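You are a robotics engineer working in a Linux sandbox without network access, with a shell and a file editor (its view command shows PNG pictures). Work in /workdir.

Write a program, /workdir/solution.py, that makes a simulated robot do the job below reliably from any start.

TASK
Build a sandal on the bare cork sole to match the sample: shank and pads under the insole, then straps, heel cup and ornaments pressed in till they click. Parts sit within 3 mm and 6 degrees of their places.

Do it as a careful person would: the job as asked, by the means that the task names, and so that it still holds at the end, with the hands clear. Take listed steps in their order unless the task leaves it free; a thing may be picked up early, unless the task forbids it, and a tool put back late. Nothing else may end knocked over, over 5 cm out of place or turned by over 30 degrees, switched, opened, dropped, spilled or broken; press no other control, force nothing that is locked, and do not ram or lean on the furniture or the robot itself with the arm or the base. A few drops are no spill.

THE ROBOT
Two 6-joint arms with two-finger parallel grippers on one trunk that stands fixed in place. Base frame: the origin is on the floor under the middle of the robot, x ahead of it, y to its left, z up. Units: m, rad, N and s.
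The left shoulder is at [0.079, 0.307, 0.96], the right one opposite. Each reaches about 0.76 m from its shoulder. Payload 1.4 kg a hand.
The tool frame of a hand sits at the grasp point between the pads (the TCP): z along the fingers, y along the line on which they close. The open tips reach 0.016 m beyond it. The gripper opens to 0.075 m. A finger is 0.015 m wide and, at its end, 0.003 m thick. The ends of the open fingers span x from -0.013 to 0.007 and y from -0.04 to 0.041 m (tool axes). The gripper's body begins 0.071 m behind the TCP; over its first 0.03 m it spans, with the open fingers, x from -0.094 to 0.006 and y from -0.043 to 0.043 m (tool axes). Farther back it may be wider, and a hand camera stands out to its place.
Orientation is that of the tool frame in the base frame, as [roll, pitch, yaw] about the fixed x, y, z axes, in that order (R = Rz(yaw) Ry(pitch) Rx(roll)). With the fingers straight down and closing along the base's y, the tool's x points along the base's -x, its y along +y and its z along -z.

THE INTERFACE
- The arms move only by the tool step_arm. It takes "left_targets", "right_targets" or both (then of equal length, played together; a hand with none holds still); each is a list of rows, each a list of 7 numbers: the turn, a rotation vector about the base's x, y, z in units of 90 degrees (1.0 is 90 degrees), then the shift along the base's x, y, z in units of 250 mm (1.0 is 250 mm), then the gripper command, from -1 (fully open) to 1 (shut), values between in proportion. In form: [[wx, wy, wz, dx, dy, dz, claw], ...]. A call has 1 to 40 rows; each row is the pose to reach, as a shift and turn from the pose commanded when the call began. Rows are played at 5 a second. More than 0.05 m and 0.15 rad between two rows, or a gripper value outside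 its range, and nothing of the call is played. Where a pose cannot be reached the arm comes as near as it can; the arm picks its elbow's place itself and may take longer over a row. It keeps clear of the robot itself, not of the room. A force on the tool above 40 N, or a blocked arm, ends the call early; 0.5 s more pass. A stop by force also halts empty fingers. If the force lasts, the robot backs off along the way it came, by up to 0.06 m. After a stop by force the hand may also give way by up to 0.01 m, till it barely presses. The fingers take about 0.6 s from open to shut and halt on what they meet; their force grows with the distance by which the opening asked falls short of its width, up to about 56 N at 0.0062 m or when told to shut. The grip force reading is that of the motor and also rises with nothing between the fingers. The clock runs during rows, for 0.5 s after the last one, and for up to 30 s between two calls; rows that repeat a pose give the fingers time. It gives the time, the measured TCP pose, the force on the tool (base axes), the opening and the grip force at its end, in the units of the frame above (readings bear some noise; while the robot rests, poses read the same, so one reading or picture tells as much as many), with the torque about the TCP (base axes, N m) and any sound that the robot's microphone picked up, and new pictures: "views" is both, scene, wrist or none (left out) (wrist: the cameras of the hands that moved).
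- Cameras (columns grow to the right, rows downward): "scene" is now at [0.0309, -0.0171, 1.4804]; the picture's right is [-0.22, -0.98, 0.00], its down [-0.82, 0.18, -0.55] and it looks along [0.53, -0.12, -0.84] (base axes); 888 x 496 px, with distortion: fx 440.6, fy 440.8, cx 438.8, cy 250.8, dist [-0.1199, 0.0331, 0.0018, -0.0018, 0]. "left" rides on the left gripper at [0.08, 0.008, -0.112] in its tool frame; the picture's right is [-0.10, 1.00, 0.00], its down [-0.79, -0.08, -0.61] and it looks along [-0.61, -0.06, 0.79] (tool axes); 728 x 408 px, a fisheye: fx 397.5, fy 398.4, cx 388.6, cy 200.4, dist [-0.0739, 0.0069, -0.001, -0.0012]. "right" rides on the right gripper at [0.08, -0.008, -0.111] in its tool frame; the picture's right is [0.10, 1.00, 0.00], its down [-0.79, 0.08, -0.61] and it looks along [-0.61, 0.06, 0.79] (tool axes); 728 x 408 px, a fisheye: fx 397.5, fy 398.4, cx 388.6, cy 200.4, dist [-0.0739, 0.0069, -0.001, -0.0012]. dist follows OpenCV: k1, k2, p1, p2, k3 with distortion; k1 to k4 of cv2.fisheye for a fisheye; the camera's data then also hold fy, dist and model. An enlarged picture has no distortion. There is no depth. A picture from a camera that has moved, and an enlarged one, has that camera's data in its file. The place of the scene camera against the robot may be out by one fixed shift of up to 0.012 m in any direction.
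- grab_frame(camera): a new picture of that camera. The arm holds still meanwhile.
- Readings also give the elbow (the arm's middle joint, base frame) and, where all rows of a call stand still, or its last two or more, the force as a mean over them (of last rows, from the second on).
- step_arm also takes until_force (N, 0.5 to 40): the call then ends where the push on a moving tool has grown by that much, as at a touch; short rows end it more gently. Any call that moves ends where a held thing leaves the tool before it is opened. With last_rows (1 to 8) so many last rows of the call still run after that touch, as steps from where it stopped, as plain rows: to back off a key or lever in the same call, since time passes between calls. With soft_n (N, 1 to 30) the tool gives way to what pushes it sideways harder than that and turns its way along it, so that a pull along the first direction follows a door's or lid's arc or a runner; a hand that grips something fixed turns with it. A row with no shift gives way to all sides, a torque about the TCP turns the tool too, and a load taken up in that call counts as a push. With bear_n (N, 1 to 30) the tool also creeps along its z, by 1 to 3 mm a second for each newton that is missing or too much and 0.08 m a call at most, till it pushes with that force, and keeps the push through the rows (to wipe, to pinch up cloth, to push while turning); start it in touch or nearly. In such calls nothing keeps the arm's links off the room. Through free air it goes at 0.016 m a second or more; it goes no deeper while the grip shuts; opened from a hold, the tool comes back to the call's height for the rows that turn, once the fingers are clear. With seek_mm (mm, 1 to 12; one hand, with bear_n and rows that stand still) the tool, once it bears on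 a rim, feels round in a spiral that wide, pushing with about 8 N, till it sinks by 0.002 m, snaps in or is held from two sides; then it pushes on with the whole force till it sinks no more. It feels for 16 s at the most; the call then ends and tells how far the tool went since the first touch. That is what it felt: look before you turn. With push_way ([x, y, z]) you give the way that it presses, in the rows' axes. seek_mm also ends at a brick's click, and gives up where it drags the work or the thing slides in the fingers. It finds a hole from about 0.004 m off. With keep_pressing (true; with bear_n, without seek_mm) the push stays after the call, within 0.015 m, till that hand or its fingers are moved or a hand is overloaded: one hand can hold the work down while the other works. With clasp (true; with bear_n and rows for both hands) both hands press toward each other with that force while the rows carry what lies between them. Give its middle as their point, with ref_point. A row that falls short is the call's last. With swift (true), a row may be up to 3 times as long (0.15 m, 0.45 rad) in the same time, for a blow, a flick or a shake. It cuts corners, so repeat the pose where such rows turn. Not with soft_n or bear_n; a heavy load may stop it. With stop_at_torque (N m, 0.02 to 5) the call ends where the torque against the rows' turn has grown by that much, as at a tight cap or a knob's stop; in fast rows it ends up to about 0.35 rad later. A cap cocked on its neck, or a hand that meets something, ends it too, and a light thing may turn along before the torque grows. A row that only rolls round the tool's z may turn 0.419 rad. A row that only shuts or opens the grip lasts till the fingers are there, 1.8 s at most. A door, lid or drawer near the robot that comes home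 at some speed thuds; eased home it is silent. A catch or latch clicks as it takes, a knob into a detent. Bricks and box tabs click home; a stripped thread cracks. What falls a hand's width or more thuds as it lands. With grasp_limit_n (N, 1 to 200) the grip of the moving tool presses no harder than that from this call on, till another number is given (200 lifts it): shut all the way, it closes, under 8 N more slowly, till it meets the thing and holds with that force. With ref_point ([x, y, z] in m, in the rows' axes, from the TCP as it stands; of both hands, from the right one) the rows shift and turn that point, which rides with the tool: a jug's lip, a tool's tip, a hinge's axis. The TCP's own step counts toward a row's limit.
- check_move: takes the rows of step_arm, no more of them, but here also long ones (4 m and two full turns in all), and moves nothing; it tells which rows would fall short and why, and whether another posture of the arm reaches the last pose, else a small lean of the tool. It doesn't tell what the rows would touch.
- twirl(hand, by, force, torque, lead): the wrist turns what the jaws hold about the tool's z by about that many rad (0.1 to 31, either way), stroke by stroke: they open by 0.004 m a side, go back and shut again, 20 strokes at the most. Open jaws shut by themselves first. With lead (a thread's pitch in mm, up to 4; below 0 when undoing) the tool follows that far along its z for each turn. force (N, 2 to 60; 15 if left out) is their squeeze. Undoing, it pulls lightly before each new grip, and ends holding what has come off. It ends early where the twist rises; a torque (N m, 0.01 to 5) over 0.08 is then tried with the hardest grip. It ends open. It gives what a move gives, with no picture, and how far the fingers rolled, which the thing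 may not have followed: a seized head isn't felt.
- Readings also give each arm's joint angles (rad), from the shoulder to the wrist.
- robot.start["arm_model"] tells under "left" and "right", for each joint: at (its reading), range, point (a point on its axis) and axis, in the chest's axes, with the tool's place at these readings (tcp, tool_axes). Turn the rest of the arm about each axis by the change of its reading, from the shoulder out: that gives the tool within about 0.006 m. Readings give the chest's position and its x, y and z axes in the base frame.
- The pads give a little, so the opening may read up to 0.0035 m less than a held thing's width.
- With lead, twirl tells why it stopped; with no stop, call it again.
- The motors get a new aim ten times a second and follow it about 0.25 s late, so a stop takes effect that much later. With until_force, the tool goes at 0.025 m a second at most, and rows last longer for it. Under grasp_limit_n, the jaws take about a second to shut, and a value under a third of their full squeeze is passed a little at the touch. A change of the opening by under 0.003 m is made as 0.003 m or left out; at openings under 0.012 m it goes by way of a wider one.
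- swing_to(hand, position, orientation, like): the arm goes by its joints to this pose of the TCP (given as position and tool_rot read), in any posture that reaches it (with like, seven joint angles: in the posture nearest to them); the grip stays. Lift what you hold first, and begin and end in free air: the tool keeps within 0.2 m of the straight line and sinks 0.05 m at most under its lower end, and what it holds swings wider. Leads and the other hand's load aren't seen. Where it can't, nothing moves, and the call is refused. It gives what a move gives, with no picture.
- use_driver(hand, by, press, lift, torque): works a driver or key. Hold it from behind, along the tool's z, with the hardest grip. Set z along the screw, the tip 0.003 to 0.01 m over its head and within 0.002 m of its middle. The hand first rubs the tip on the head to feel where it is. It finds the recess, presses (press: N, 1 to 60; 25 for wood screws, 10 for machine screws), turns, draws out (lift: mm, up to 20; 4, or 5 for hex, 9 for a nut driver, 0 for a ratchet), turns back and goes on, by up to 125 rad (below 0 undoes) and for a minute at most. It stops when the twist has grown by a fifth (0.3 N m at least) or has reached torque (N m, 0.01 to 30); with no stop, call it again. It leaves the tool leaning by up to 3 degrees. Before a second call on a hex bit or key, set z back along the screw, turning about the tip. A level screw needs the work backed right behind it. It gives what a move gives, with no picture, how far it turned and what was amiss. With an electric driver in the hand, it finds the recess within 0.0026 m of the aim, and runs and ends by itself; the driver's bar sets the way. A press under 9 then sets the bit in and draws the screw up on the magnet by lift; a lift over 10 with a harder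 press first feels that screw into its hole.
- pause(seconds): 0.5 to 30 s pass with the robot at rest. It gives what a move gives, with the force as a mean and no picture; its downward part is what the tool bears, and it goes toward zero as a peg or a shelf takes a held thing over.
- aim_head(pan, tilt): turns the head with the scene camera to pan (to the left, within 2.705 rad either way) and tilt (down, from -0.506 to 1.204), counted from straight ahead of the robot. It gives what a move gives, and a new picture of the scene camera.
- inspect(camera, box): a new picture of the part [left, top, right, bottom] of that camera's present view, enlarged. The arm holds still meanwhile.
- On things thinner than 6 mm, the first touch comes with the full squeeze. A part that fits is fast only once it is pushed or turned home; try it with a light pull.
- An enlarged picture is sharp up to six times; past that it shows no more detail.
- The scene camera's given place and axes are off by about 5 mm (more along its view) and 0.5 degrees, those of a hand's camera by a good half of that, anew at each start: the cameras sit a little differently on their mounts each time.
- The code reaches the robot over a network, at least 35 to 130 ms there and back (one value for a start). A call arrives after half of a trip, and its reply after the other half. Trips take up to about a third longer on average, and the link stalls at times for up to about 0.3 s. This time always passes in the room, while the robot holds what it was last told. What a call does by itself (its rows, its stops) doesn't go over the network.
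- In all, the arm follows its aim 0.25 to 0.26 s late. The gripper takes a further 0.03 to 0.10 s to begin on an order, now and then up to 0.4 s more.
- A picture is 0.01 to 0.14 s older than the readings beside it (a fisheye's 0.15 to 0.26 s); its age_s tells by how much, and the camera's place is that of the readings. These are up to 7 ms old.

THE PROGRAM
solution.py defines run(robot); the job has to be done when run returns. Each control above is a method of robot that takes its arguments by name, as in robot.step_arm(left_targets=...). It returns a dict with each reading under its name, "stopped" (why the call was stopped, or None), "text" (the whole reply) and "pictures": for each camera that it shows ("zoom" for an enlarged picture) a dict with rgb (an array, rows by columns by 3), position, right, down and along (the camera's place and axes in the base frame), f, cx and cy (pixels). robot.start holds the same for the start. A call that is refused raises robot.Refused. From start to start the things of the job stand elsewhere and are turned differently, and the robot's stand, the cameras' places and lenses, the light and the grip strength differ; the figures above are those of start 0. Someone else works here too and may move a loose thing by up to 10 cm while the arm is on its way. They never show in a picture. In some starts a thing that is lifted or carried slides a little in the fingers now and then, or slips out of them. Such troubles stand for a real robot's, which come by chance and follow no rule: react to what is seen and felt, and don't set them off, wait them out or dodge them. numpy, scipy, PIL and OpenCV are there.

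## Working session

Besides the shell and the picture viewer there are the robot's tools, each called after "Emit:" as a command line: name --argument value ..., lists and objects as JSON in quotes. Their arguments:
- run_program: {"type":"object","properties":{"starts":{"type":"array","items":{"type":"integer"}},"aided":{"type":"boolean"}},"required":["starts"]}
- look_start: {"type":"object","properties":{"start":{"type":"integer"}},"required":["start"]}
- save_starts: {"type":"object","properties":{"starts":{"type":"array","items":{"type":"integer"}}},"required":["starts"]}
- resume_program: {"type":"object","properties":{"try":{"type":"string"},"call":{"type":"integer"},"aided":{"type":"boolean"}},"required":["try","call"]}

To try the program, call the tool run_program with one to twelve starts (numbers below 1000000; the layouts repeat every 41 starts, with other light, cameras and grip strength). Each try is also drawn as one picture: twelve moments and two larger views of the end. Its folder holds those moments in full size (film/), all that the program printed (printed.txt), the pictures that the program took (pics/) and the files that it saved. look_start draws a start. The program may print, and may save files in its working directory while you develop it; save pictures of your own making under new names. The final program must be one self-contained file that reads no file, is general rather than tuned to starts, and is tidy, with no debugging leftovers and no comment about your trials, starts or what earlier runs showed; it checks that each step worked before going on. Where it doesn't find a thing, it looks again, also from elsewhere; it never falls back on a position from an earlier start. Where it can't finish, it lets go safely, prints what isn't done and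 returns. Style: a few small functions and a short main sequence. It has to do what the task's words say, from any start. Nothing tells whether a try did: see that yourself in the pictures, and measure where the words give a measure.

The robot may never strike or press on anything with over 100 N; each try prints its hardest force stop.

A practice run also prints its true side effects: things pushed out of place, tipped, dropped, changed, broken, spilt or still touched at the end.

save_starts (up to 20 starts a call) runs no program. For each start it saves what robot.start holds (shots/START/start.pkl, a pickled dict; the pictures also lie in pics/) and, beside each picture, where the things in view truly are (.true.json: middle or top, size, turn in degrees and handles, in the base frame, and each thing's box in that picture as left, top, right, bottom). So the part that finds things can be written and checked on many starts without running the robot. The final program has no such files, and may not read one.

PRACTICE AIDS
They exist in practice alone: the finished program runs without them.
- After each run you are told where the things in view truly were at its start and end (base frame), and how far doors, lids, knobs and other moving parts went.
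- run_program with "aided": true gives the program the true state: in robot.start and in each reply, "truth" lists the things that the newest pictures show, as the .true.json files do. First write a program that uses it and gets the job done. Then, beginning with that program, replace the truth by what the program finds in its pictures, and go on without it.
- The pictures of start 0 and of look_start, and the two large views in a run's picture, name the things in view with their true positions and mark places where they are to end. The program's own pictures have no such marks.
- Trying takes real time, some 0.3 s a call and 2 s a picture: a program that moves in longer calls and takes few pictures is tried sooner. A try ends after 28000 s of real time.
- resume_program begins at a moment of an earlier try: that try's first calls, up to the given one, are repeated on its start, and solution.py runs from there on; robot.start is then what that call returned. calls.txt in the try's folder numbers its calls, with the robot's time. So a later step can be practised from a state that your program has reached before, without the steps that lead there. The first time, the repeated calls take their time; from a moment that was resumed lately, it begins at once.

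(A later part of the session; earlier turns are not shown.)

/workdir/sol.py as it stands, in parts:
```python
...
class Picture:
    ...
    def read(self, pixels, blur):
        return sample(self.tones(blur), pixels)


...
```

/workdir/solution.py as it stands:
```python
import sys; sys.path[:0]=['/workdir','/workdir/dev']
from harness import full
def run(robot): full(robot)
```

```bash
cd /workdir; grep -l "shank \[.*4[0-9][0-9]\." runs/08[014]*/trace.txt runs/07[5-8]*/trace.txt; cp -r src bak/src_084; cat src/10_geom.py src/20_models.py
```

```text
runs/076_start99/trace.txt
import contextlib
import copy
import functools
import itertools

import cv2
import numpy as np
from scipy import ndimage, sparse
from scipy.interpolate import CubicSpline
from scipy.optimize import least_squares
from scipy.spatial.transform import Rotation

MM = 0.001
UP = np.array([0.0, 0.0, 1.0])


# ---------------------------------------------------------------- geometry

def turn(axis, angle):
    """Rotation matrices about axis 0, 1 or 2."""
    angle = np.asarray(angle, float)
    i, j = (axis + 1) % 3, (axis + 2) % 3
    R = np.zeros(angle.shape + (3, 3))
    R[..., axis, axis] = 1
    R[..., i, i] = R[..., j, j] = np.cos(angle)
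    R[..., j, i] = np.sin(angle)
    R[..., i, j] = -np.sin(angle)
    return R


def pose(R=np.eye(3), p=(0, 0, 0)):
    R, p = np.asarray(R, float), np.asarray(p, float)
    T = np.zeros(np.broadcast_shapes(R.shape[:-2], p.shape[:-1]) + (4, 4))
    T[..., :3, :3], T[..., :3, 3], T[..., 3, 3] = R, p, 1
    return T


def shift(*p):
    return pose(p=np.ravel(p))


def backed(tool, by):
    return tool @ shift(0, 0, -by)


def raised(T, by):
    return shift(0, 0, by) @ T


def inv(T):
    Rt = T[..., :3, :3].swapaxes(-1, -2)
    return pose(Rt, -(Rt @ T[..., :3, 3:])[..., 0])


def apply(T, points):
    return points @ T[..., :3, :3].swapaxes(-1, -2) + T[..., None, :3, 3]


def unit(v):
    return v / (np.linalg.norm(v, axis=-1, keepdims=True) + 1e-12)


def few(points):
    return points[::max(1, len(points) // 150)]


def rotvec(R):
    return Rotation.from_matrix(R[..., :3, :3]).as_rotvec()


def gap(A, B):
    """Shift and turn (6 numbers, in the parent's axes) that take pose B to pose A."""
    return np.r_[A[:3, 3] - B[:3, 3], rotvec(A[:3, :3] @ B[:3, :3].T)]


def nudged(T, d):
    return pose(Rotation.from_rotvec(d[3:]).as_matrix() @ T[:3, :3], T[:3, 3] + d[:3])


# ---------------------------------------------------------------- solids

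(TABLE, LEATHER, CORK, PIT, BLACK, BEIGE, WOOD, GOLD, SILVER, STEEL, BLUE, GREEN, FINGER, SHADE, CARD, THREAD,
 MIRROR) = range(17)
TONES = np.array([
    (0, 0, 0), (-0.26, 0.52, 0.21), (-0.12, 0.29, 0.21), (-0.2, 0.29, 0.2), (-0.47, 0.1, 0.02), (0.04, 0.08, 0.08),
    (-0.15, 0.24, 0.2), (-0.16, 0.28, 0.65), (-0.02, -0.05, -0.1), (-0.08, -0.07, -0.14), (-0.11, -0.84, -0.5),
    (-0.14, -0.58, 0.54), (-0.36, -0.04, -0.13), (-0.41, 0.52, 0.29), (0.11, -0.035, -0.07), (0.05, 0.03, 0),
    (-0.03, 0, 0)], np.float32)


def area_vector(loop):
    return np.cross(loop, np.roll(loop, -1, axis=0)).sum(0) / 2


def loft(rings, material, caps=True):
    """Faces of the solid that runs through these rings of points (mm)."""
    rings = np.asarray(rings, float)
    sides = np.stack([rings[:-1], np.roll(rings[:-1], -1, 1), np.roll(rings[1:], -1, 1), rings[1:]], 2)
    loops = list(sides.reshape(-1, 4, 3)) + [rings[0][::-1], rings[-1]]
    way = 1 if sum(area_vector(loop) @ loop.mean(0) for loop in loops) > 0 else -1
    return [(material, [loop[::way]]) for loop in (loops if caps else loops[:-2])]


def level(outline, z):
    return np.c_[outline, np.full(len(outline), z)]


def prism(outline, low, high, material, caps=True):
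    return loft([level(outline, low), level(outline, high)], material, caps)


def pit(outline, low, high, material):
    """Walls of a hollow."""
    return [(material, [loop[::-1]]) for _, (loop,) in prism(outline, low, high, material, caps=False)]


def flat(outline, z, material, holes=()):
    loop = level(outline, z)
    return [(material, [loop[::1 if area_vector(loop)[2] > 0 else -1]] + [level(h, z) for h in holes])]


def oblong(w, h, x=0, y=0, r=0, steps=4):
    corners = np.array([[1, 1], [-1, 1], [-1, -1], [1, -1]]) * [w / 2 - r, h / 2 - r] + [x, y]
    if not r:
        return corners
    a = (np.arange(4)[:, None] + np.linspace(0, 1, steps + 1)) * np.pi / 2
    return (corners[:, None] + r * np.stack([np.cos(a), np.sin(a)], -1)).reshape(-1, 2)


def circle(r, x=0, y=0, n=24):
    a = np.arange(n) * 2 * np.pi / n
    return np.c_[x + r * np.cos(a), y + r * np.sin(a)]


def lathe(profile, material, n=24, x=0):
    return loft([level(circle(r, x, 0, n), z) for r, z in profile], material)


def curve(points, count):
    """A smooth line through the points."""
    run = np.r_[0, np.cumsum(np.linalg.norm(np.diff(points, axis=0), axis=1))]
    return CubicSpline(run, points)(np.interp(np.linspace(0, len(run) - 1, count), np.arange(len(run)), run))


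def moved(faces, T):
    return [(m, [loop @ T[:3, :3].T + T[:3, 3] / MM for loop in loops]) for m, loops in faces]


def loop_normals(loop):
    return unit(np.roll(loop, -1, 0) - np.roll(loop, 1, 0))[:, ::-1] * [1, -1]


def normals_of(line):
    d = unit(np.gradient(line[:, :2], axis=0))
    return np.c_[d[:, 1], -d[:, 0]]


class Solid:
    """Flat faces with their colours, and the edges where they meet."""

    def __init__(self, faces):
        self.faces = faces
        self.material = np.array([m for m, _ in faces])
        self.normal = unit(np.array([area_vector(loops[0]) for _, loops in faces]))
        self.anchor = np.array([loops[0].mean(0) for _, loops in faces]) * MM
        loops = [(f, loop) for f, (_, ls) in enumerate(faces) for loop in ls]
        ends = np.concatenate([np.stack([loop, np.roll(loop, -1, 0)], 1) for _, loop in loops])
        owner = np.concatenate([np.full(len(loop), f) for f, loop in loops])
        ids = np.unique(ends.reshape(-1, 3).round(4) + 0.0, axis=0, return_inverse=True)[1].reshape(-1, 2)
        _, self.first, edge = np.unique(np.sort(ids, 1), axis=0, return_index=True, return_inverse=True)
        self.ends = ends[self.first] * MM
        self.sides = np.stack([owner[self.first]] * 2, 1)
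        self.sides[edge.ravel(), 1] = owner
        self.rims = sparse.csr_matrix((np.ones(len(owner), np.float32), (owner, edge.ravel())))
        a, b = self.sides.T
        self.sharp = (a == b) | (self.material[a] != self.material[b]) | ((self.normal[a] * self.normal[b]).sum(1) < 0.8)
        self.points = np.unique(self.ends.reshape(-1, 3), axis=0)
        self.low, self.high = self.points.min(0), self.points.max(0)
        self.middle = (self.low + self.high) / 2
        self.radius = np.linalg.norm(self.points - self.middle, axis=1).max()

    def skin(self):
        """Points on the surface, about a millimetre apart, and their materials."""
        points, materials = [], []
        for (material, loops), n in zip(self.faces, self.normal):
            u = unit(loops[0][1] - loops[0][0])
            axes = np.stack([u, np.cross(n, u)])
            plane = [(loop - loops[0][0]) @ axes.T for loop in loops]
            low, size = plane[0].min(0), np.ptp(plane[0], axis=0) + 1e-6
            cells = np.ceil(size).astype(int)
            mask = cv2.fillPoly(np.zeros(cells[::-1] + 1, np.uint8),
                                [np.rint((p - low) / size * cells).astype(np.int32) for p in plane], 1)
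            points.append((np.argwhere(mask)[:, ::-1] * size / cells + low) @ axes + loops[0][0])
            materials.append(np.full(len(points[-1]), material))
        points = np.concatenate(points)
        keep = np.unique(np.rint(points / 0.9).astype(int) @ [1, 1000, 1000000], return_index=True)[1]
        return points[keep] * MM, np.concatenate(materials)[keep]

    def hit(self, T, rays):
        """Depth and face met by each ray (x, y at depth 1) of a camera in whose frame this lies at T."""
        depth, face = np.full(len(rays), np.inf), np.full(len(rays), -1)
        ends = apply(T, self.ends)
        if ends[..., 2].max() < 0.02:
            return depth, face
        ends = (ends[..., :2] / np.maximum(ends[..., 2:], 0.005)).astype(np.float32)
        near = np.flatnonzero(((rays >= ends.min((0, 1))) & (rays <= ends.max((0, 1)))).all(1))
        (x0, y0), (x1, y1) = ends.transpose(1, 2, 0)[..., None]
        x, y = rays[near].T.astype(np.float32)
        crossed = ((y0 > y) != (y1 > y)) & (((x1 - x0) * (y - y0) > (y1 - y0) * (x - x0)) == (y1 > y0))
        normal, anchor = self.normal @ T[:3, :3].T, apply(T, self.anchor)
        offset = (normal * anchor).sum(1)
        front = np.flatnonzero((offset < 0) & (anchor[:, 2] > 0.03))
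        f, r = np.nonzero((self.rims[front] @ crossed.astype(np.float32)).astype(np.int8) & 1)
        f, r = front[f], near[r]
        z = np.abs(offset[f] / ((normal[f, :2] * rays[r]).sum(1) + normal[f, 2] + 1e-12))
        order = np.argsort(-z)
        depth[r[order]], face[r[order]] = z[order], f[order]
        return depth, face


# ---------------------------------------------------------------- the things, measured in mm

TOP, FLOOR, TAB, STUD_PIN, BUCKLE_PIN = 34.0, 31.1, 9.5, 5.6, 3.9
OUTLINE = curve(np.array([
    (-0.7, -127.8), (-17.9, -122.3), (-26.6, -115.2), (-33.3, -104.1), (-37.2, -87.1), (-39.5, -59.7),
    (-41.7, -30.8), (-45.9, -1.4), (-48.9, 26.0), (-48.6, 48.6), (-44.4, 71.7), (-37.4, 91.2), (-27.2, 107.4),
    (-15.2, 119.1), (-3.3, 125.3), (8.7, 127.0), (18.4, 125.1), (28.0, 118.5), (37.1, 106.7), (44.6, 89.0),
    (48.3, 68.9), (49.0, 44.9), (45.8, 20.4), (40.3, -9.2), (37.3, -34.7), (37.0, -63.7), (35.6, -88.6),
    (31.9, -104.3), (25.2, -115.3), (16.5, -122.4), (-0.7, -127.8)]), 91)[:-1]
SLOTS = {"heel cup": (-0.78, -82.0, 32.23, 10), "instep strap": (-2.0, -22.5, 34.94, 20),
         "wide strap": (-1.6, 29.7, 41.95, 28), "toe strap": (2.39, 73.8, 39.95, 12)}
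POCKETS = {"shank": (oblong(14, 90), -1.62, -17.57, 6), "heel pad": (circle(17.85, n=32), -0.61, -90.86, 9),
           "forefoot pad": (oblong(52, 30, r=12), 0.38, 53.74, 9)}
PADS = {"heel pad": BLUE, "forefoot pad": GREEN}
ARCHES = {
    "toe strap": [(40.0, 9.5), (38.9, 16.3), (35.6, 22.1), (29.9, 27.0), (21.6, 30.7), (11.6, 33.1), (0, 34.0)],
    "wide strap": [(42.0, 9.5), (40.8, 23.1), (37.6, 33.5), (32.2, 41.7), (24.2, 47.5), (13.7, 50.6), (0, 51.8)],
    "instep strap": [(35.0, 9.5), (34.3, 29.3), (32.0, 46.4), (28.1, 59.8), (25.6, 64.7), (22.5, 68.6),
                     (18.7, 71.2), (14.2, 72.9), (0, 74.0)]}
STITCHES = {"toe strap": (24, 4.44), "wide strap": (31, 4.37), "instep strap": (37, 4.22)}
CUP_MIDDLE = 24
CUP_WALL = [(32.7, 46.9, 27.7), (31.9, 37.1, 37.0), (30.5, 27.8, 43.7), (28.0, 19.4, 48.6), (23.3, 11.6, 52.6),
            (16.2, 5.1, 55.4), (7.4, 1.3, 56.9), (0, -0.1, 57.3)]


def mirrored(half):
    half = np.array(half, float)
    other = half[-2::-1].copy()
    other[:, 0] *= -1
    return np.r_[half, other]


def inset(by, from_slots):
    """The sole's outline drawn in by so much, with a notch where a slot comes near."""
    line = OUTLINE + by * loop_normals(OUTLINE)
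    for x, y, half, width in SLOTS.values():
        ends = y + np.array([-1, 1]) * (width / 2 + 3 + from_slots)
        for side, end in itertools.product((-1, 1), ends):
            after = np.roll(line, -1, 0)
            i = np.flatnonzero(((line[:, 1] > end) != (after[:, 1] > end)) & (line[:, 0] * side > 0))[0]
            cuts = [line[i] + (after[i] - line[i]) * (end + d - line[i, 1]) / (after[i, 1] - line[i, 1])
                    for d in (0.01 * side, -0.01 * side)]
            if abs(cuts[0][0] - x) > half - 2 - from_slots:
                line = np.insert(line, i + 1, cuts, axis=0)
        beside = (line[:, 1] > ends[0]) & (line[:, 1] < ends[1])
        line[beside, 0] = x + np.clip(line[beside, 0] - x, 2 + from_slots - half, half - 2 - from_slots)
    return line


def sole_faces():
    slots = [oblong(10.8, 3.8, -0.75, -122.4)]
    slots += [oblong(3.8, width + 0.8, x + side * half, y) for x, y, half, width in SLOTS.values() for side in (-1, 1)]
    pockets = [(shape * (1 + 1.15 / np.ptp(shape, axis=0)) + [x, y], FLOOR - depth)
               for shape, x, y, depth in POCKETS.values()]
    recess = inset(8.6, 0)
    faces = prism(OUTLINE, 0, 5.1, BLACK, False) + prism(OUTLINE, 5.1, 31, CORK, False)
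    faces += prism(OUTLINE, 31, TOP, LEATHER, False) + flat(OUTLINE, TOP, LEATHER, [recess] + slots)
    faces += pit(recess, FLOOR, TOP, SHADE) + flat(recess, FLOOR, CORK, [shape for shape, _ in pockets])
    for slot in slots:
        faces += pit(slot, 24, TOP, SHADE) + flat(slot, 24, SHADE)
    for shape, low in pockets:
        faces += pit(shape, low, FLOOR, PIT) + flat(shape, low, PIT)
    return faces


def pad_faces(name, scale=1.0):
    shape, depth = scale * POCKETS[name][0], POCKETS[name][3]
    profile = ((0.9, 0), (0, 0.9), (0, depth - 0.9), (0.9, depth))
    return loft([level(shape - by * loop_normals(shape), z) for by, z in profile], PADS[name])


def tab_faces(width, x, y=0.0, angle=0.0):
    rings = [level(oblong(1.2, width - 2.8), 0), level(oblong(3, width), 2), level(oblong(3, width), TAB - 0.001)]
    return moved(loft(rings, LEATHER), pose(turn(2, angle), [x * MM, y * MM, 0]))


def arch_of(name):
    line = curve(mirrored(ARCHES[name]), 2 * len(mirrored(ARCHES[name])) - 1)
    normals = normals_of(line)
    normals[[0, -1]] = (1, 0), (-1, 0)
    return line, normals


def strap_faces(name):
    width, (line, normals) = SLOTS[name][3], arch_of(name)
    rings = [[(x + i * nx * 1.48, j * (width / 2 + 2.95), z + i * nz * 1.48) for i, j in oblong(2, 2)]
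             for (x, z), (nx, nz) in zip(line, normals)]
    return loft(rings, LEATHER) + tab_faces(width, line[0, 0]) + tab_faces(width, -line[0, 0])


def stitch_faces(name):
    (count, pitch), line = STITCHES[name], curve(mirrored(ARCHES[name]), 400)
    line += 1.55 * normals_of(line)
    run = np.r_[0, np.cumsum(np.linalg.norm(np.diff(line, axis=0), axis=1))]
    along, across = oblong(2.5, 0.9).T
    at = run[-1] / 2 + pitch * (np.arange(count)[:, None] - (count - 1) / 2) + along
    return [(THREAD, [np.c_[x, side * (SLOTS[name][3] / 2 + 0.8) - across, z]])
            for x, z in zip(*(np.interp(at, run, v) for v in line.T)) for side in (-1, 1)]


def cup_faces():
    wall = curve(mirrored(CUP_WALL), 29)
    rings = [[(*(point[:2] + i * normal * 1.37), z) for i, z in ((1, TAB), (-1, TAB), (-1, point[2]), (1, point[2]))]
             for point, normal in zip(wall, normals_of(wall))]
    return loft(rings, LEATHER) + tab_faces(10, 32.23, 40.5) + tab_faces(10, -32.23, 40.5) + tab_faces(10, 0, 0, np.pi / 2)


def stud_faces(radius, dome, pin, material, wall):
    cap = [(dome * np.cos(a), 10.66 + 4 * np.sin(a)) for a in np.radians([0, 25, 50, 72])]
    body = lathe([(radius, STUD_PIN), (radius, 10.65)] + cap, material)
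    return ([(wall, loops) for _, loops in body[:24]] + body[24:]
            + lathe([(pin - 1.05, 0), (pin, 1.7), (pin, STUD_PIN - 0.001)], wall, 12))


def buckle_faces():
    half = mirrored([(25.4, 0), (24.5, 5.4), (21.6, 8.55), (16.0, 11.0), (9.6, 12.0), (0, 10.85)])
    line, section = curve(np.r_[half, -half[1:]], 41)[:-1], mirrored([(2.26, 0), (2.43, 0.75), (2.1, 2.2), (1.2, 3.2), (0, 3.5)])

    def swept(profile):
        plan = line[:, None] + profile[:, :1] * loop_normals(line)[:, None]
        rings = np.dstack([plan, 3.8 + profile[:, 1] - 4.1 * (plan[..., 0] / 25) ** 2])
        return loft(np.r_[rings, rings[:1]], GOLD, False)

    underside = [face for face in swept(np.array([(2.26, -0.05), (-4.3, -0.05)])) if area_vector(face[1][0])[2] < 0]
    faces = swept(section) + underside + prism(oblong(21.65, 10.8), BUCKLE_PIN, 6.3, GOLD)
    faces += prism(oblong(6.9, 18), BUCKLE_PIN + 0.1, 6.55, GOLD)
    faces += sum((flat(oblong(20, 2.4, 0, y, 1.1, 2), 6.6, STEEL) for y in (-3.73, 0, 3.73)), [])
    return faces + sum((lathe([(0.1, 0), (1.35, 1.3), (0.85, 1.35), (0.85, BUCKLE_PIN - 0.01)], STEEL, 8, x) for x in (-7, 7)), [])


def stand_faces():
    posts = prism(circle(6, 0, 7, 12), 6.01, 18, WOOD) + prism(circle(5, 0, 45, 12), 6.01, 18, WOOD)
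    return prism(oblong(50, 150), 0, 6, WOOD) + prism(oblong(18, 64, 0, -38), 6.01, 18, WOOD) + posts


def sign_faces():
    card = np.array([(-19.5, -45, 2), (-1.1, -45, 48), (-1.1, 45, 48), (-19.5, 45, 2)])
    return loft([[(-20, y, 0), (20, y, 0), (0, y, 50)] for y in (-48, 48)], WOOD) + [(CARD, [card])]


def seat(x, y, z):
    return shift(x * MM, y * MM, z * MM)


def on_strap(name, pin):
    return SEATS[name] @ seat(0, 0, ARCHES[name][-1][1] + 1.5 - pin)


SEATS = {name: seat(x, y, FLOOR - depth) for name, (_, x, y, depth) in POCKETS.items()}
SEATS["insole"] = seat(0, 0, FLOOR)
SEATS.update({name: seat(*SLOTS[name][:2], TOP - TAB) for name in ARCHES})
SEATS["heel cup"] = seat(-0.77, -122.4, TOP - TAB)
CARRIERS = {"small stud": "toe strap", "buckle": "wide strap", "large stud": "instep strap"}
INLAYS, UPPERS = (*POCKETS, "insole"), (*ARCHES, "heel cup")
PINS = {"small stud": STUD_PIN, "buckle": BUCKLE_PIN, "large stud": STUD_PIN}
SEATS.update({name: on_strap(strap, PINS[name]) for name, strap in CARRIERS.items()})

FACES = {"shank": prism(POCKETS["shank"][0], 0, 6, STEEL), **{name: pad_faces(name) for name in PADS}}
FACES.update({name: strap_faces(name) for name in ARCHES})
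FACES.update({
    "sole": sole_faces(), "insole": prism(inset(9.6, 1), 0, 4, BEIGE), "heel cup": cup_faces(),
    "small stud": stud_faces(7, 5.1, 2.1, GOLD, GOLD), "large stud": stud_faces(11, 8, 3, SILVER, MIRROR), "buckle": buckle_faces(),
    "stand": stand_faces(), "block": prism(oblong(50, 30), 0, 12, WOOD), "rest": prism(oblong(30, 220), 0, 14, WOOD),
    "sign": sign_faces()})


@functools.lru_cache(maxsize=20)
def sandal(parts):
    """The sole with these parts in their places."""
    shown = [name for name in parts if name not in POCKETS or "insole" not in parts]
    return Solid(FACES["sole"] + [face for name in shown for face in moved(FACES[name], SEATS[name])])


FACES["sample"] = [(m, [loop[::-1] * [-1, 1, 1] for loop in loops]) for m, loops in sandal(tuple(SEATS)).faces]
SOLIDS = {name: Solid(faces) for name, faces in FACES.items()}
CLOSE_UP = {**SOLIDS, **{name: Solid(FACES[name] + stitch_faces(name)) for name in ARCHES},
            **{name: Solid(pad_faces(name, 0.982)) for name in PADS},
            **{name: Solid(moved(FACES[name], 0.994 * np.eye(4))) for name in ("small stud", "large stud")}}

FINGER_RINGS = [(16, 4.2, -3.8, 0.1, 1.8), (15.5, 6, -5.4, 0.1, 2.7), (2, 6, -17.7, 0.1, 5.2), (-11.4, 6.1, -29.9, 0.9, 7.6),
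                (-24.3, 6.2, -41, 1.6, 12.9), (-47.6, 6.3, -63, 3, 22.6), (-62, 6.4, -90, 3.6, 25)]
PLATE = Solid(loft([level(oblong(62, 62, 131, 826), y)[:, [0, 2, 1]] for y in range(-460, 461, 40)], FINGER))


def tips(opening):
    """Corners of the pads' ends in the tool frame; they reach a little beyond what shows of the fingers."""
    return np.array([(x, y * (opening / 2 + 3), 17.2) for x in (-7.7, 7.7) for y in (-1, 1)]) * MM


@functools.lru_cache(maxsize=40)
def fingers(opening):
    """Both fingers and the gripper's body in the tool frame, at this opening in mm."""
    faces = prism(oblong(100, 86, -44), -90, -63, FINGER)
    for side in (-1, 1):
        faces += loft([[(x, side * (opening / 2 + y), z)
                        for x, y in ((front, inner), (front, outer), (back, min(outer, inner + 3)), (back, inner))]
                       for z, front, back, inner, outer in FINGER_RINGS], FINGER)
    return Solid(faces)
```

```bash
cd /workdir; cat src/30_vision.py; cat final.py
```

```text
# ---------------------------------------------------------------- seeing

def tone(rgb):
    """Brightness, redness and yellowness, such that light and colour cast only add to them."""
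    r, g, b = np.moveaxis(np.log(np.asarray(rgb, np.float32) + 6), -1, 0)
    return np.stack([0.35 * (r + g + b) / 3, 1.3 * (r - g), 0.9 * (g - b)], -1).astype(np.float32)


def sample(image, pixels):
    x, y = np.moveaxis(pixels.astype(np.float32), -1, 0)
    return cv2.remap(image, x, y, cv2.INTER_LINEAR, borderMode=cv2.BORDER_REPLICATE)


def raw_pixels(lens, points):
    """Where points in a camera's frame show in its distorted picture."""
    r = np.linalg.norm(points[:, :2], axis=1, keepdims=True) + 1e-9
    out = np.arctan2(r, points[:, 2:]) if lens["model"] == "fisheye" else r / points[:, 2:]
    return lens["f"] * out * (1 + lens["dist"][0] * out ** 2 + lens["dist"][1] * out ** 4) * points[:, :2] / r + [lens["cx"], lens["cy"]]


class Picture:
    """A picture without distortion and its camera's pose in some frame."""

    def __init__(self, shot, T=None):
        self.T = pose(np.c_[shot["right"], shot["down"], shot["along"]], shot["position"]) if T is None else T
        self.f, self.centre = shot["f"], np.array([shot["cx"], shot["cy"]]) - 0.5
        self.rgb = np.asarray(shot["rgb"])
        self.size = np.array(self.rgb.shape[1::-1])
        self.blurs = {}

    def placed(self, T):
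        other = copy.copy(self)
        other.T, other.blurs = T, {}
        return other

    def scale(self, point):
        """Pixels to a metre at this point."""
        return self.f / ((point - self.T[:3, 3]) @ self.T[:3, 2])

    def tones(self, blur):
        if blur not in self.blurs:
            self.blurs[blur] = tone(cv2.GaussianBlur(self.rgb.astype(np.float32), (0, 0), blur))
        return self.blurs[blur]

    def pixels(self, points):
        local = (points - self.T[:3, 3]) @ self.T[:3, :3]
        return local[..., :2] / np.maximum(local[..., 2:], 1e-3) * self.f + self.centre

    def shows(self, points, margin=0):
        pixels = self.pixels(points)
        return ((pixels > margin) & (pixels < self.size - margin)).all(-1)

    def read(self, pixels, blur):
        return sample(self.tones(blur), pixels)


class Outline:
    """Points on the visible edges of a solid, with the change of tone to be expected across each."""

    def __init__(self, picture, solid, T, others=(), count=400):
        view = inv(picture.T)
        local = view @ T
        front = ((inv(local)[:3, 3] - solid.anchor) * solid.normal).sum(1) > 0
        a, b = front[solid.sides.T]
        edges = np.flatnonzero((a != b) | (a & solid.sharp))
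        ends = picture.pixels(apply(T, solid.ends[edges]))
        along = ends[:, 1] - ends[:, 0]
        shown = ((ends.max(1) > 0) & (ends.min(1) < picture.size)).all(1)
        run = np.r_[0, np.cumsum(np.minimum(np.linalg.norm(along, axis=1), 1000) * shown + 1e-9)]
        at = (np.arange(count) + (0.5 + 0.618 * np.arange(count)) % 1) / count * run[-1]
        k = np.maximum(np.searchsorted(run, at) - 1, 0)
        edge, part = edges[k], (at - run[k]) / (run[k + 1] - run[k])
        points = solid.ends[edge, 0] + part[:, None] * (solid.ends[edge, 1] - solid.ends[edge, 0])
        depth, pixels = apply(local, points)[:, 2], picture.pixels(apply(T, points))
        normal = unit(along[k])[:, ::-1] * [1, -1]
        rays = (np.r_[pixels - 0.05 * normal, pixels + 0.05 * normal] - picture.centre) / picture.f
        z, face = solid.hit(local, rays)
        own = face >= 0
        material = np.where(own, solid.material[face], TABLE)
        for other, place in others:
            z2, face2 = other.hit(view @ place, rays)
            nearer = z2 < z
            z[nearer], material[nearer], own[nearer] = z2[nearer], other.material[face2[nearer]], False
        z, own, material, face = (v.reshape(2, -1) for v in (z, own, material, face))
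        on = own & ((np.abs(z - depth) < 0.6 * MM) | (face[..., None] == solid.sides[edge]).any(-1))
        smooth = on.all(0) & (material[0] == material[1]) & (solid.normal[face].prod(0).sum(1) > 0.8)
        keep = on.any(0) & (on | (z > depth - 0.6 * MM)).all(0) & ~smooth & picture.shows(apply(T, points), 3) & (depth > 0.02)
        self.edge, self.part, self.points, self.normal = edge[keep], part[keep], points[keep], normal[keep]
        self.pixels, self.material, self.on = pixels[keep], material[:, keep], on[:, keep]
        self.change = TONES[self.material[1]] - TONES[self.material[0]]
        self.plain = np.linalg.norm(self.change, axis=1) < 0.05
        self.change[self.plain] = [0.1, 0, 0]
        self.spacing = run[-1] / count

    def strength(self, step):
        """How well steps of tone, one set for each point, agree with those expected: 0 to 1."""
        shape = (-1,) + (1,) * (step.ndim - 2)
        size = np.linalg.norm(self.change, axis=1).reshape(shape)
        seen = np.einsum("n...k,nk->n...", step, unit(self.change).astype(np.float32))
        seen = np.where(self.plain.reshape(shape), np.abs(step[..., 0]), seen)
        return np.maximum(seen, 0) / (np.abs(seen) + 0.25 * size + 0.03)

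    def measure(self, picture, reach):
        """Offset of the best edge within reach (pixels) along each point's normal, and its strength."""
        blur = 0.8 if reach < 10 else 1.5
        stride = max(0.5, reach / 16)
        s = np.arange(-reach, reach + 0.01, stride)
        line = self.pixels[:, None] + s[:, None] * self.normal[:, None]
        n, t = self.normal[:, None], self.normal[:, None, ::-1] * [1, -1]
        step = sum(picture.read(line + 1.3 * blur * n + k * t, blur) - picture.read(line - 1.3 * blur * n + k * t, blur)
                   for k in (-1.5, 0, 1.5)) / 3
        power = self.strength(step)
        peak = (power[:, 1:-1] >= power[:, :-2]) & (power[:, 1:-1] > power[:, 2:])
        best = np.argmax(peak * power[:, 1:-1] * (1 - 0.35 * (s[1:-1] / reach) ** 2), axis=1)
        rows = np.arange(len(best))
        a, b, c = (power[rows, best + i] for i in range(3))
        offset = s[best + 1] + stride * np.clip(0.5 * (a - c) / np.minimum(a - 2 * b + c, -1e-6), -1, 1)
        return offset, b * peak[rows, best]


def slopes(picture, outline, T):
    """Pixels by which each outline point moves along its normal for a nudge of the pose T."""
    world = apply(T, outline.points)
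    local = (world - picture.T[:3, 3]) @ picture.T[:3, :3]
    n = outline.normal
    g = np.c_[n, -(n * local[:, :2]).sum(1) / local[:, 2]] * (picture.f / local[:, 2:]) @ picture.T[:3, :3].T
    return np.c_[g, np.cross(world - T[:3, 3], g)]


def slide(picture, outline, reach):
    """The shift in the picture, up to reach pixels, at which the outline fits best, and how well."""
    stride = max(1.5, reach / 20)
    s = np.arange(-reach, reach + 0.01, stride)
    grid = np.stack(np.meshgrid(s, s), -1).reshape(-1, 2)
    blur = round(0.7 * stride * 2) / 2
    at, n = outline.pixels[:, None] + grid, 1.5 * blur * outline.normal[:, None]
    power = outline.strength(picture.read(at + n, blur) - picture.read(at - n, blur))
    weight = np.where(outline.plain, 0.3, 1.0)
    score = weight @ power / weight.sum() * (1 - 0.1 * (grid ** 2).sum(1) / reach ** 2)
    return grid[score.argmax()], score.max()


def swung(picture, solid, T, reach, others=()):
    """The pose T, swung about the camera by up to reach metres to where the solid's outline fits best."""
    outline = Outline(picture, solid, T, others, 250)
    if len(outline.points) < 15:
        return T
    eye, middle = picture.T[:3, 3], apply(T, outline.points).mean(0)
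    step = picture.T[:3, :2] @ slide(picture, outline, reach * picture.scale(middle))[0] / picture.scale(middle)
    R = Rotation.align_vectors([middle + step - eye], [middle - eye])[0].as_matrix()
    return pose(R, eye - R @ eye) @ T


def belief(T, pivot, spread):
    """Information on the pose T, from spreads of its shift and turn along and about the axes of a pivot."""
    back, arm = pivot[:3, :3].T, pivot[:3, 3] - T[:3, 3]
    A = np.block([[back, back @ np.cross(np.eye(3), arm).T], [0 * back, back]]) / np.array(spread)[:, None]
    return A.T @ A


class Fit:
    """The pose of a solid that best explains the edges in some pictures, given a guess and its spread."""

    def __init__(self, views, solid, guess, spread, reaches=(16, 8, 4, 3), start=None, count=500):
        self.T = guess if start is None else start
        prior = np.diag(1 / np.square(spread)) if np.ndim(spread) == 1 else spread
        self.quality, self.info, self.seen = 0.0, prior, 0
        for reach in reaches:
            outlines = [(p, Outline(p, solid, self.T, others, count)) for p, others in views]
            outlines = [(p, o) for p, o in outlines if len(o.points)]
            if sum(len(o.points) for _, o in outlines) < 15:
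                self.quality = 0.0
                return
            J = np.concatenate([slopes(p, o, self.T) for p, o in outlines])
            offset, power = np.concatenate([o.measure(p, reach) for p, o in outlines], axis=1)
            plain = np.concatenate([o.plain for _, o in outlines])
            density = np.concatenate([np.full(len(o.points), min(1, o.spacing / 12)) for _, o in outlines])
            trust = np.clip(power / 0.6, 0, 1) ** 2 * np.where(plain, 0.3, 1) * density
            d, pull = np.zeros(6), gap(guess, self.T)
            for scale in reach * np.geomspace(0.6, 0.2, 6):
                w = trust / (1 + ((offset - J @ d) / scale) ** 2) ** 2 / (0.7 * scale) ** 2
                self.info = J.T @ (w[:, None] * J) + prior
                d = np.linalg.solve(self.info, J.T @ (w * offset) + prior @ pull)
            self.T = nudged(self.T, d)
            good = (np.abs(offset - J @ d) < reach / 2) & (power > 0.3)
            self.quality, self.seen = np.average(good, weights=np.where(plain, 0.1, 1)), len(good)
import glob,re,ast,sys
s=''.join(open(f).read() for f in sorted(glob.glob('/workdir/src/*.py')))
s=s.replace('def trace(*what):\n    pass\n\n\n','')
s=re.sub(r'(?m)^ *trace\(.*\)\n','',s)
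assert 'trace' not in s; ast.parse(s)
open(sys.argv[1] if len(sys.argv)>1 else '/workdir/solution.py','w').write(s); print(len(s.split('\n')),'lines')
```

```bash
cd /workdir; cat ed.py; cat build.py; python3 final.py /tmp/f.py; awk 'length>125 {print FILENAME":"FNR": "length": "$0}' src/*.py | grep -v "trace(" | cut -c1-200; python3 - <<'EOF'
import ast,collections,re
s=open('/tmp/f.py').read(); t=ast.parse(s)
words=collections.Counter(re.findall(r'[A-Za-z_]\w*',s))
names=set()
for n in ast.walk(t):
    if isinstance(n,(ast.FunctionDef,ast.ClassDef)): names.add(n.name)
    if isinstance(n,ast.Name) and isinstance(n.ctx,ast.Store): names.add(n.id)
    if isinstance(n,ast.Attribute) and isinstance(n.ctx,ast.Store): names.add(n.attr)
print([n for n in names if words[n]<2])
for f in ast.walk(t):
    if isinstance(f,ast.FunctionDef):
        st={n.id for n in ast.walk(f) if isinstance(n,ast.Name) and isinstance(n.ctx,ast.Store)}|{a.arg for a in f.args.args}
        ld={n.id for n in ast.walk(f) if isinstance(n,ast.Name) and isinstance(n.ctx,ast.Load)}
        if st-ld-{'_','self'}: print(f.name,st-ld-{'_','self'})
EOF
```

```text
def sub(f,a,b,n=1):
    import glob
    f=glob.glob(f'/workdir/src/{f}*')[0]
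    s=open(f).read(); assert a in s,(f,a); open(f,'w').write(s.replace(a,b) if n==0 else s.replace(a,b,n))
def between(f,a,b,new):
    import glob
    f=glob.glob(f'/workdir/src/{f}*')[0]
    s=open(f).read(); i=s.index(a); j=s.index(b,i+1) if b else len(s); open(f,'w').write(s[:i]+new+s[j:])
import glob,sys
fs=sorted(glob.glob('/workdir/src/*.py'))
s=''.join(open(f).read() for f in fs)
open('/workdir/sol.py','w').write(s)
if len(sys.argv)>1: open('/workdir/solution.py','w').write(s)
2200 lines
src/20_models.py:119: 129:     line, section = curve(np.r_[half, -half[1:]], 41)[:-1], mirrored([(2.26, 0), (2.43, 0.75), (2.1, 2.2), (1.2, 3.2), (0, 3.5)])
src/20_models.py:130: 131:     return faces + sum((lathe([(0.1, 0), (1.35, 1.3), (0.85, 1.35), (0.85, BUCKLE_PIN - 0.01)], STEEL, 8, x) for x in (-7, 7)), [])
src/20_models.py:164: 132:     "small stud": stud_faces(7, 5.1, 2.1, GOLD, GOLD), "large stud": stud_faces(11, 8, 3, SILVER, MIRROR), "buckle": buckle_faces(),
src/30_vision.py:20: 137:     return lens["f"] * out * (1 + lens["dist"][0] * out ** 2 + lens["dist"][1] * out ** 4) * points[:, :2] / r + [lens["cx"], lens["cy"]]
src/30_vision.py:89: 127:         keep = on.any(0) & (on | (z > depth - 0.6 * MM)).all(0) & ~smooth & picture.shows(apply(T, points), 3) & (depth > 0.02)
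src/40_find.py:115: 127:     grid = np.stack(np.meshgrid(np.arange(0.1, 0.92, step), np.arange(-0.9, 1.0, step), [TABLE_Z], indexing="ij"), -1)[:, :, 0]
src/40_find.py:175: 131:             x, y, _ = ground(self.picture, peak[::-1] * self.shrink, middle_of(name, lying(name, tilt, level=floor, prop=prop))[2])
src/40_find.py:208: 128:         nearest = np.argmin([thing.hit(inv(self.picture.T) @ place, rays)[0] for thing, place in [(solid, T), *self.others]], 0)
src/50_arm.py:62: 127:         shoulder = np.arctan2(r, z) - np.arccos(np.clip((UPPER_ARM ** 2 + d ** 2 - FOREARM ** 2) / (2 * UPPER_ARM * d), -1, 1))
src/50_arm.py:121: 129:         rough = np.array([-yaw * self.outward, shoulder, elbow, pitch, (swing - np.pi / 2) * self.outward, -roll * self.outward])
src/50_arm.py:198: 127:         shot = self.rig("inspect", camera=self.side, box=np.r_[corner, corner + side].astype(int).tolist())["pictures"]["zoom"]
src/60_plan.py:159: 128:             yield dict(centre=turn(0, np.radians(lean)) @ (0, corner, 1.5) + UP, axis=(1, 0, 0), lean=lean, cost=2, final=False)
src/60_plan.py:169: 127:     ways = strap_grasps if name in ARCHES else cup_grasps if name in UPPERS else round_grasps if name in ROUND else flat_grasps
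src/60_plan.py:246: 142:     return poses[(room.distance(points).min(1) > 0.008) & ((points[..., :2] > room.table[0]) & (points[..., :2] < room.table[1])).all((1, 2))]
src/60_plan.py:279: 129:         own = np.array([[grasp.cost + 4 * askew + posture_costs(arm, room, *way) for grasp, *way in zip(grasps, tools, openings)]
src/60_plan.py:295: 129:         """The best arm, grasp and tool pose for the part at T: by habit near the present posture, and unlike any that failed."""
src/60_plan.py:344: 132:             best = min(best, (cost, [c for c, step in zip(corners[1:], np.diff(run)) if step > 1e-6] or [goal]), key=lambda b: b[0])
src/70_bench.py:48: 126:     for xs, ys in itertools.product(((0.12, 0.34), (0.33, 0.57), (0.56, 0.9)), ((-0.72, -0.23), (-0.24, 0.24), (0.23, 0.72))):
src/70_bench.py:83: 126:     found = Finder(view, bench.table + back[:2, 3]).search(wanted(bench), {name: back @ T for name, T in bench.poses.items()})
src/70_bench.py:117: 129:             w = np.clip(power / 0.6, 0, 1) ** 2 * ~outline.plain * (outline.points[:, 2] > -0.025) * min(1, outline.spacing / 12)
src/70_bench.py:203: 126:     """Whether a fit is too poor to trust; silver and the buckle's back mirror what is round them, and so show fewer edges."""
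src/70_bench.py:239: 129:         roll = 0.15 if aloft else 0.1 if name == "heel cup" or name not in ARCHES and T[2, 2] < 0.95 or T[2, 2] < -0.5 else 0.012
src/80_work.py:46: 139:             yield Fit([(picture, others)], solid, guess, slack, np.r_[reaches(picture, tool, 3)[:2], reaches(picture, tool, 2)], count=800)
src/85_fit.py:5: 126: DEPTHS = {**dict.fromkeys(SEATS, TAB), **{name: pocket[3] for name, pocket in POCKETS.items()}, "insole": TOP - FLOOR, **PINS}
src/85_fit.py:85: 129:     """Lowers the held part into the mouth of its place. While it lands beside that, tries along and across the line of sight."""
src/85_fit.py:87: 129:     bench.travel(hand, hand.inverse(raised(mouth_of(hand, bench.poses["sole"] @ SEATS[name] @ twin), 0.012) @ inv(hand.hold))[0])
src/85_fit.py:100: 149:         if off[2] > (3 if name in STUDS else min(1.6, 0.35 * DEPTHS[name])) * MM or name in INLAYS and miss_of(name, off) < (0.9 + 0.1 * tries) * MM:
src/85_fit.py:169: 133:     turns = [turn(2, yaw) @ turn(1, np.pi + lean) for yaw in np.radians(range(0, 360, 15)) for lean in np.radians(range(-45, 46, 5))]
src/85_fit.py:220: 129:         T, seat_pose = sight_part(bench, hand, name, T, twin, 0.03 if name == "shank" else 0.08 + 0.03 * tries * (name in ROUND))
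src/90_main.py:11: 135:     wider = [functools.partial(scan, bench, spot, 0.01 * tries) for spot in sorted(grid, key=lambda spot: np.linalg.norm(spot - near))]
['__call__']
options {'cost'}
```

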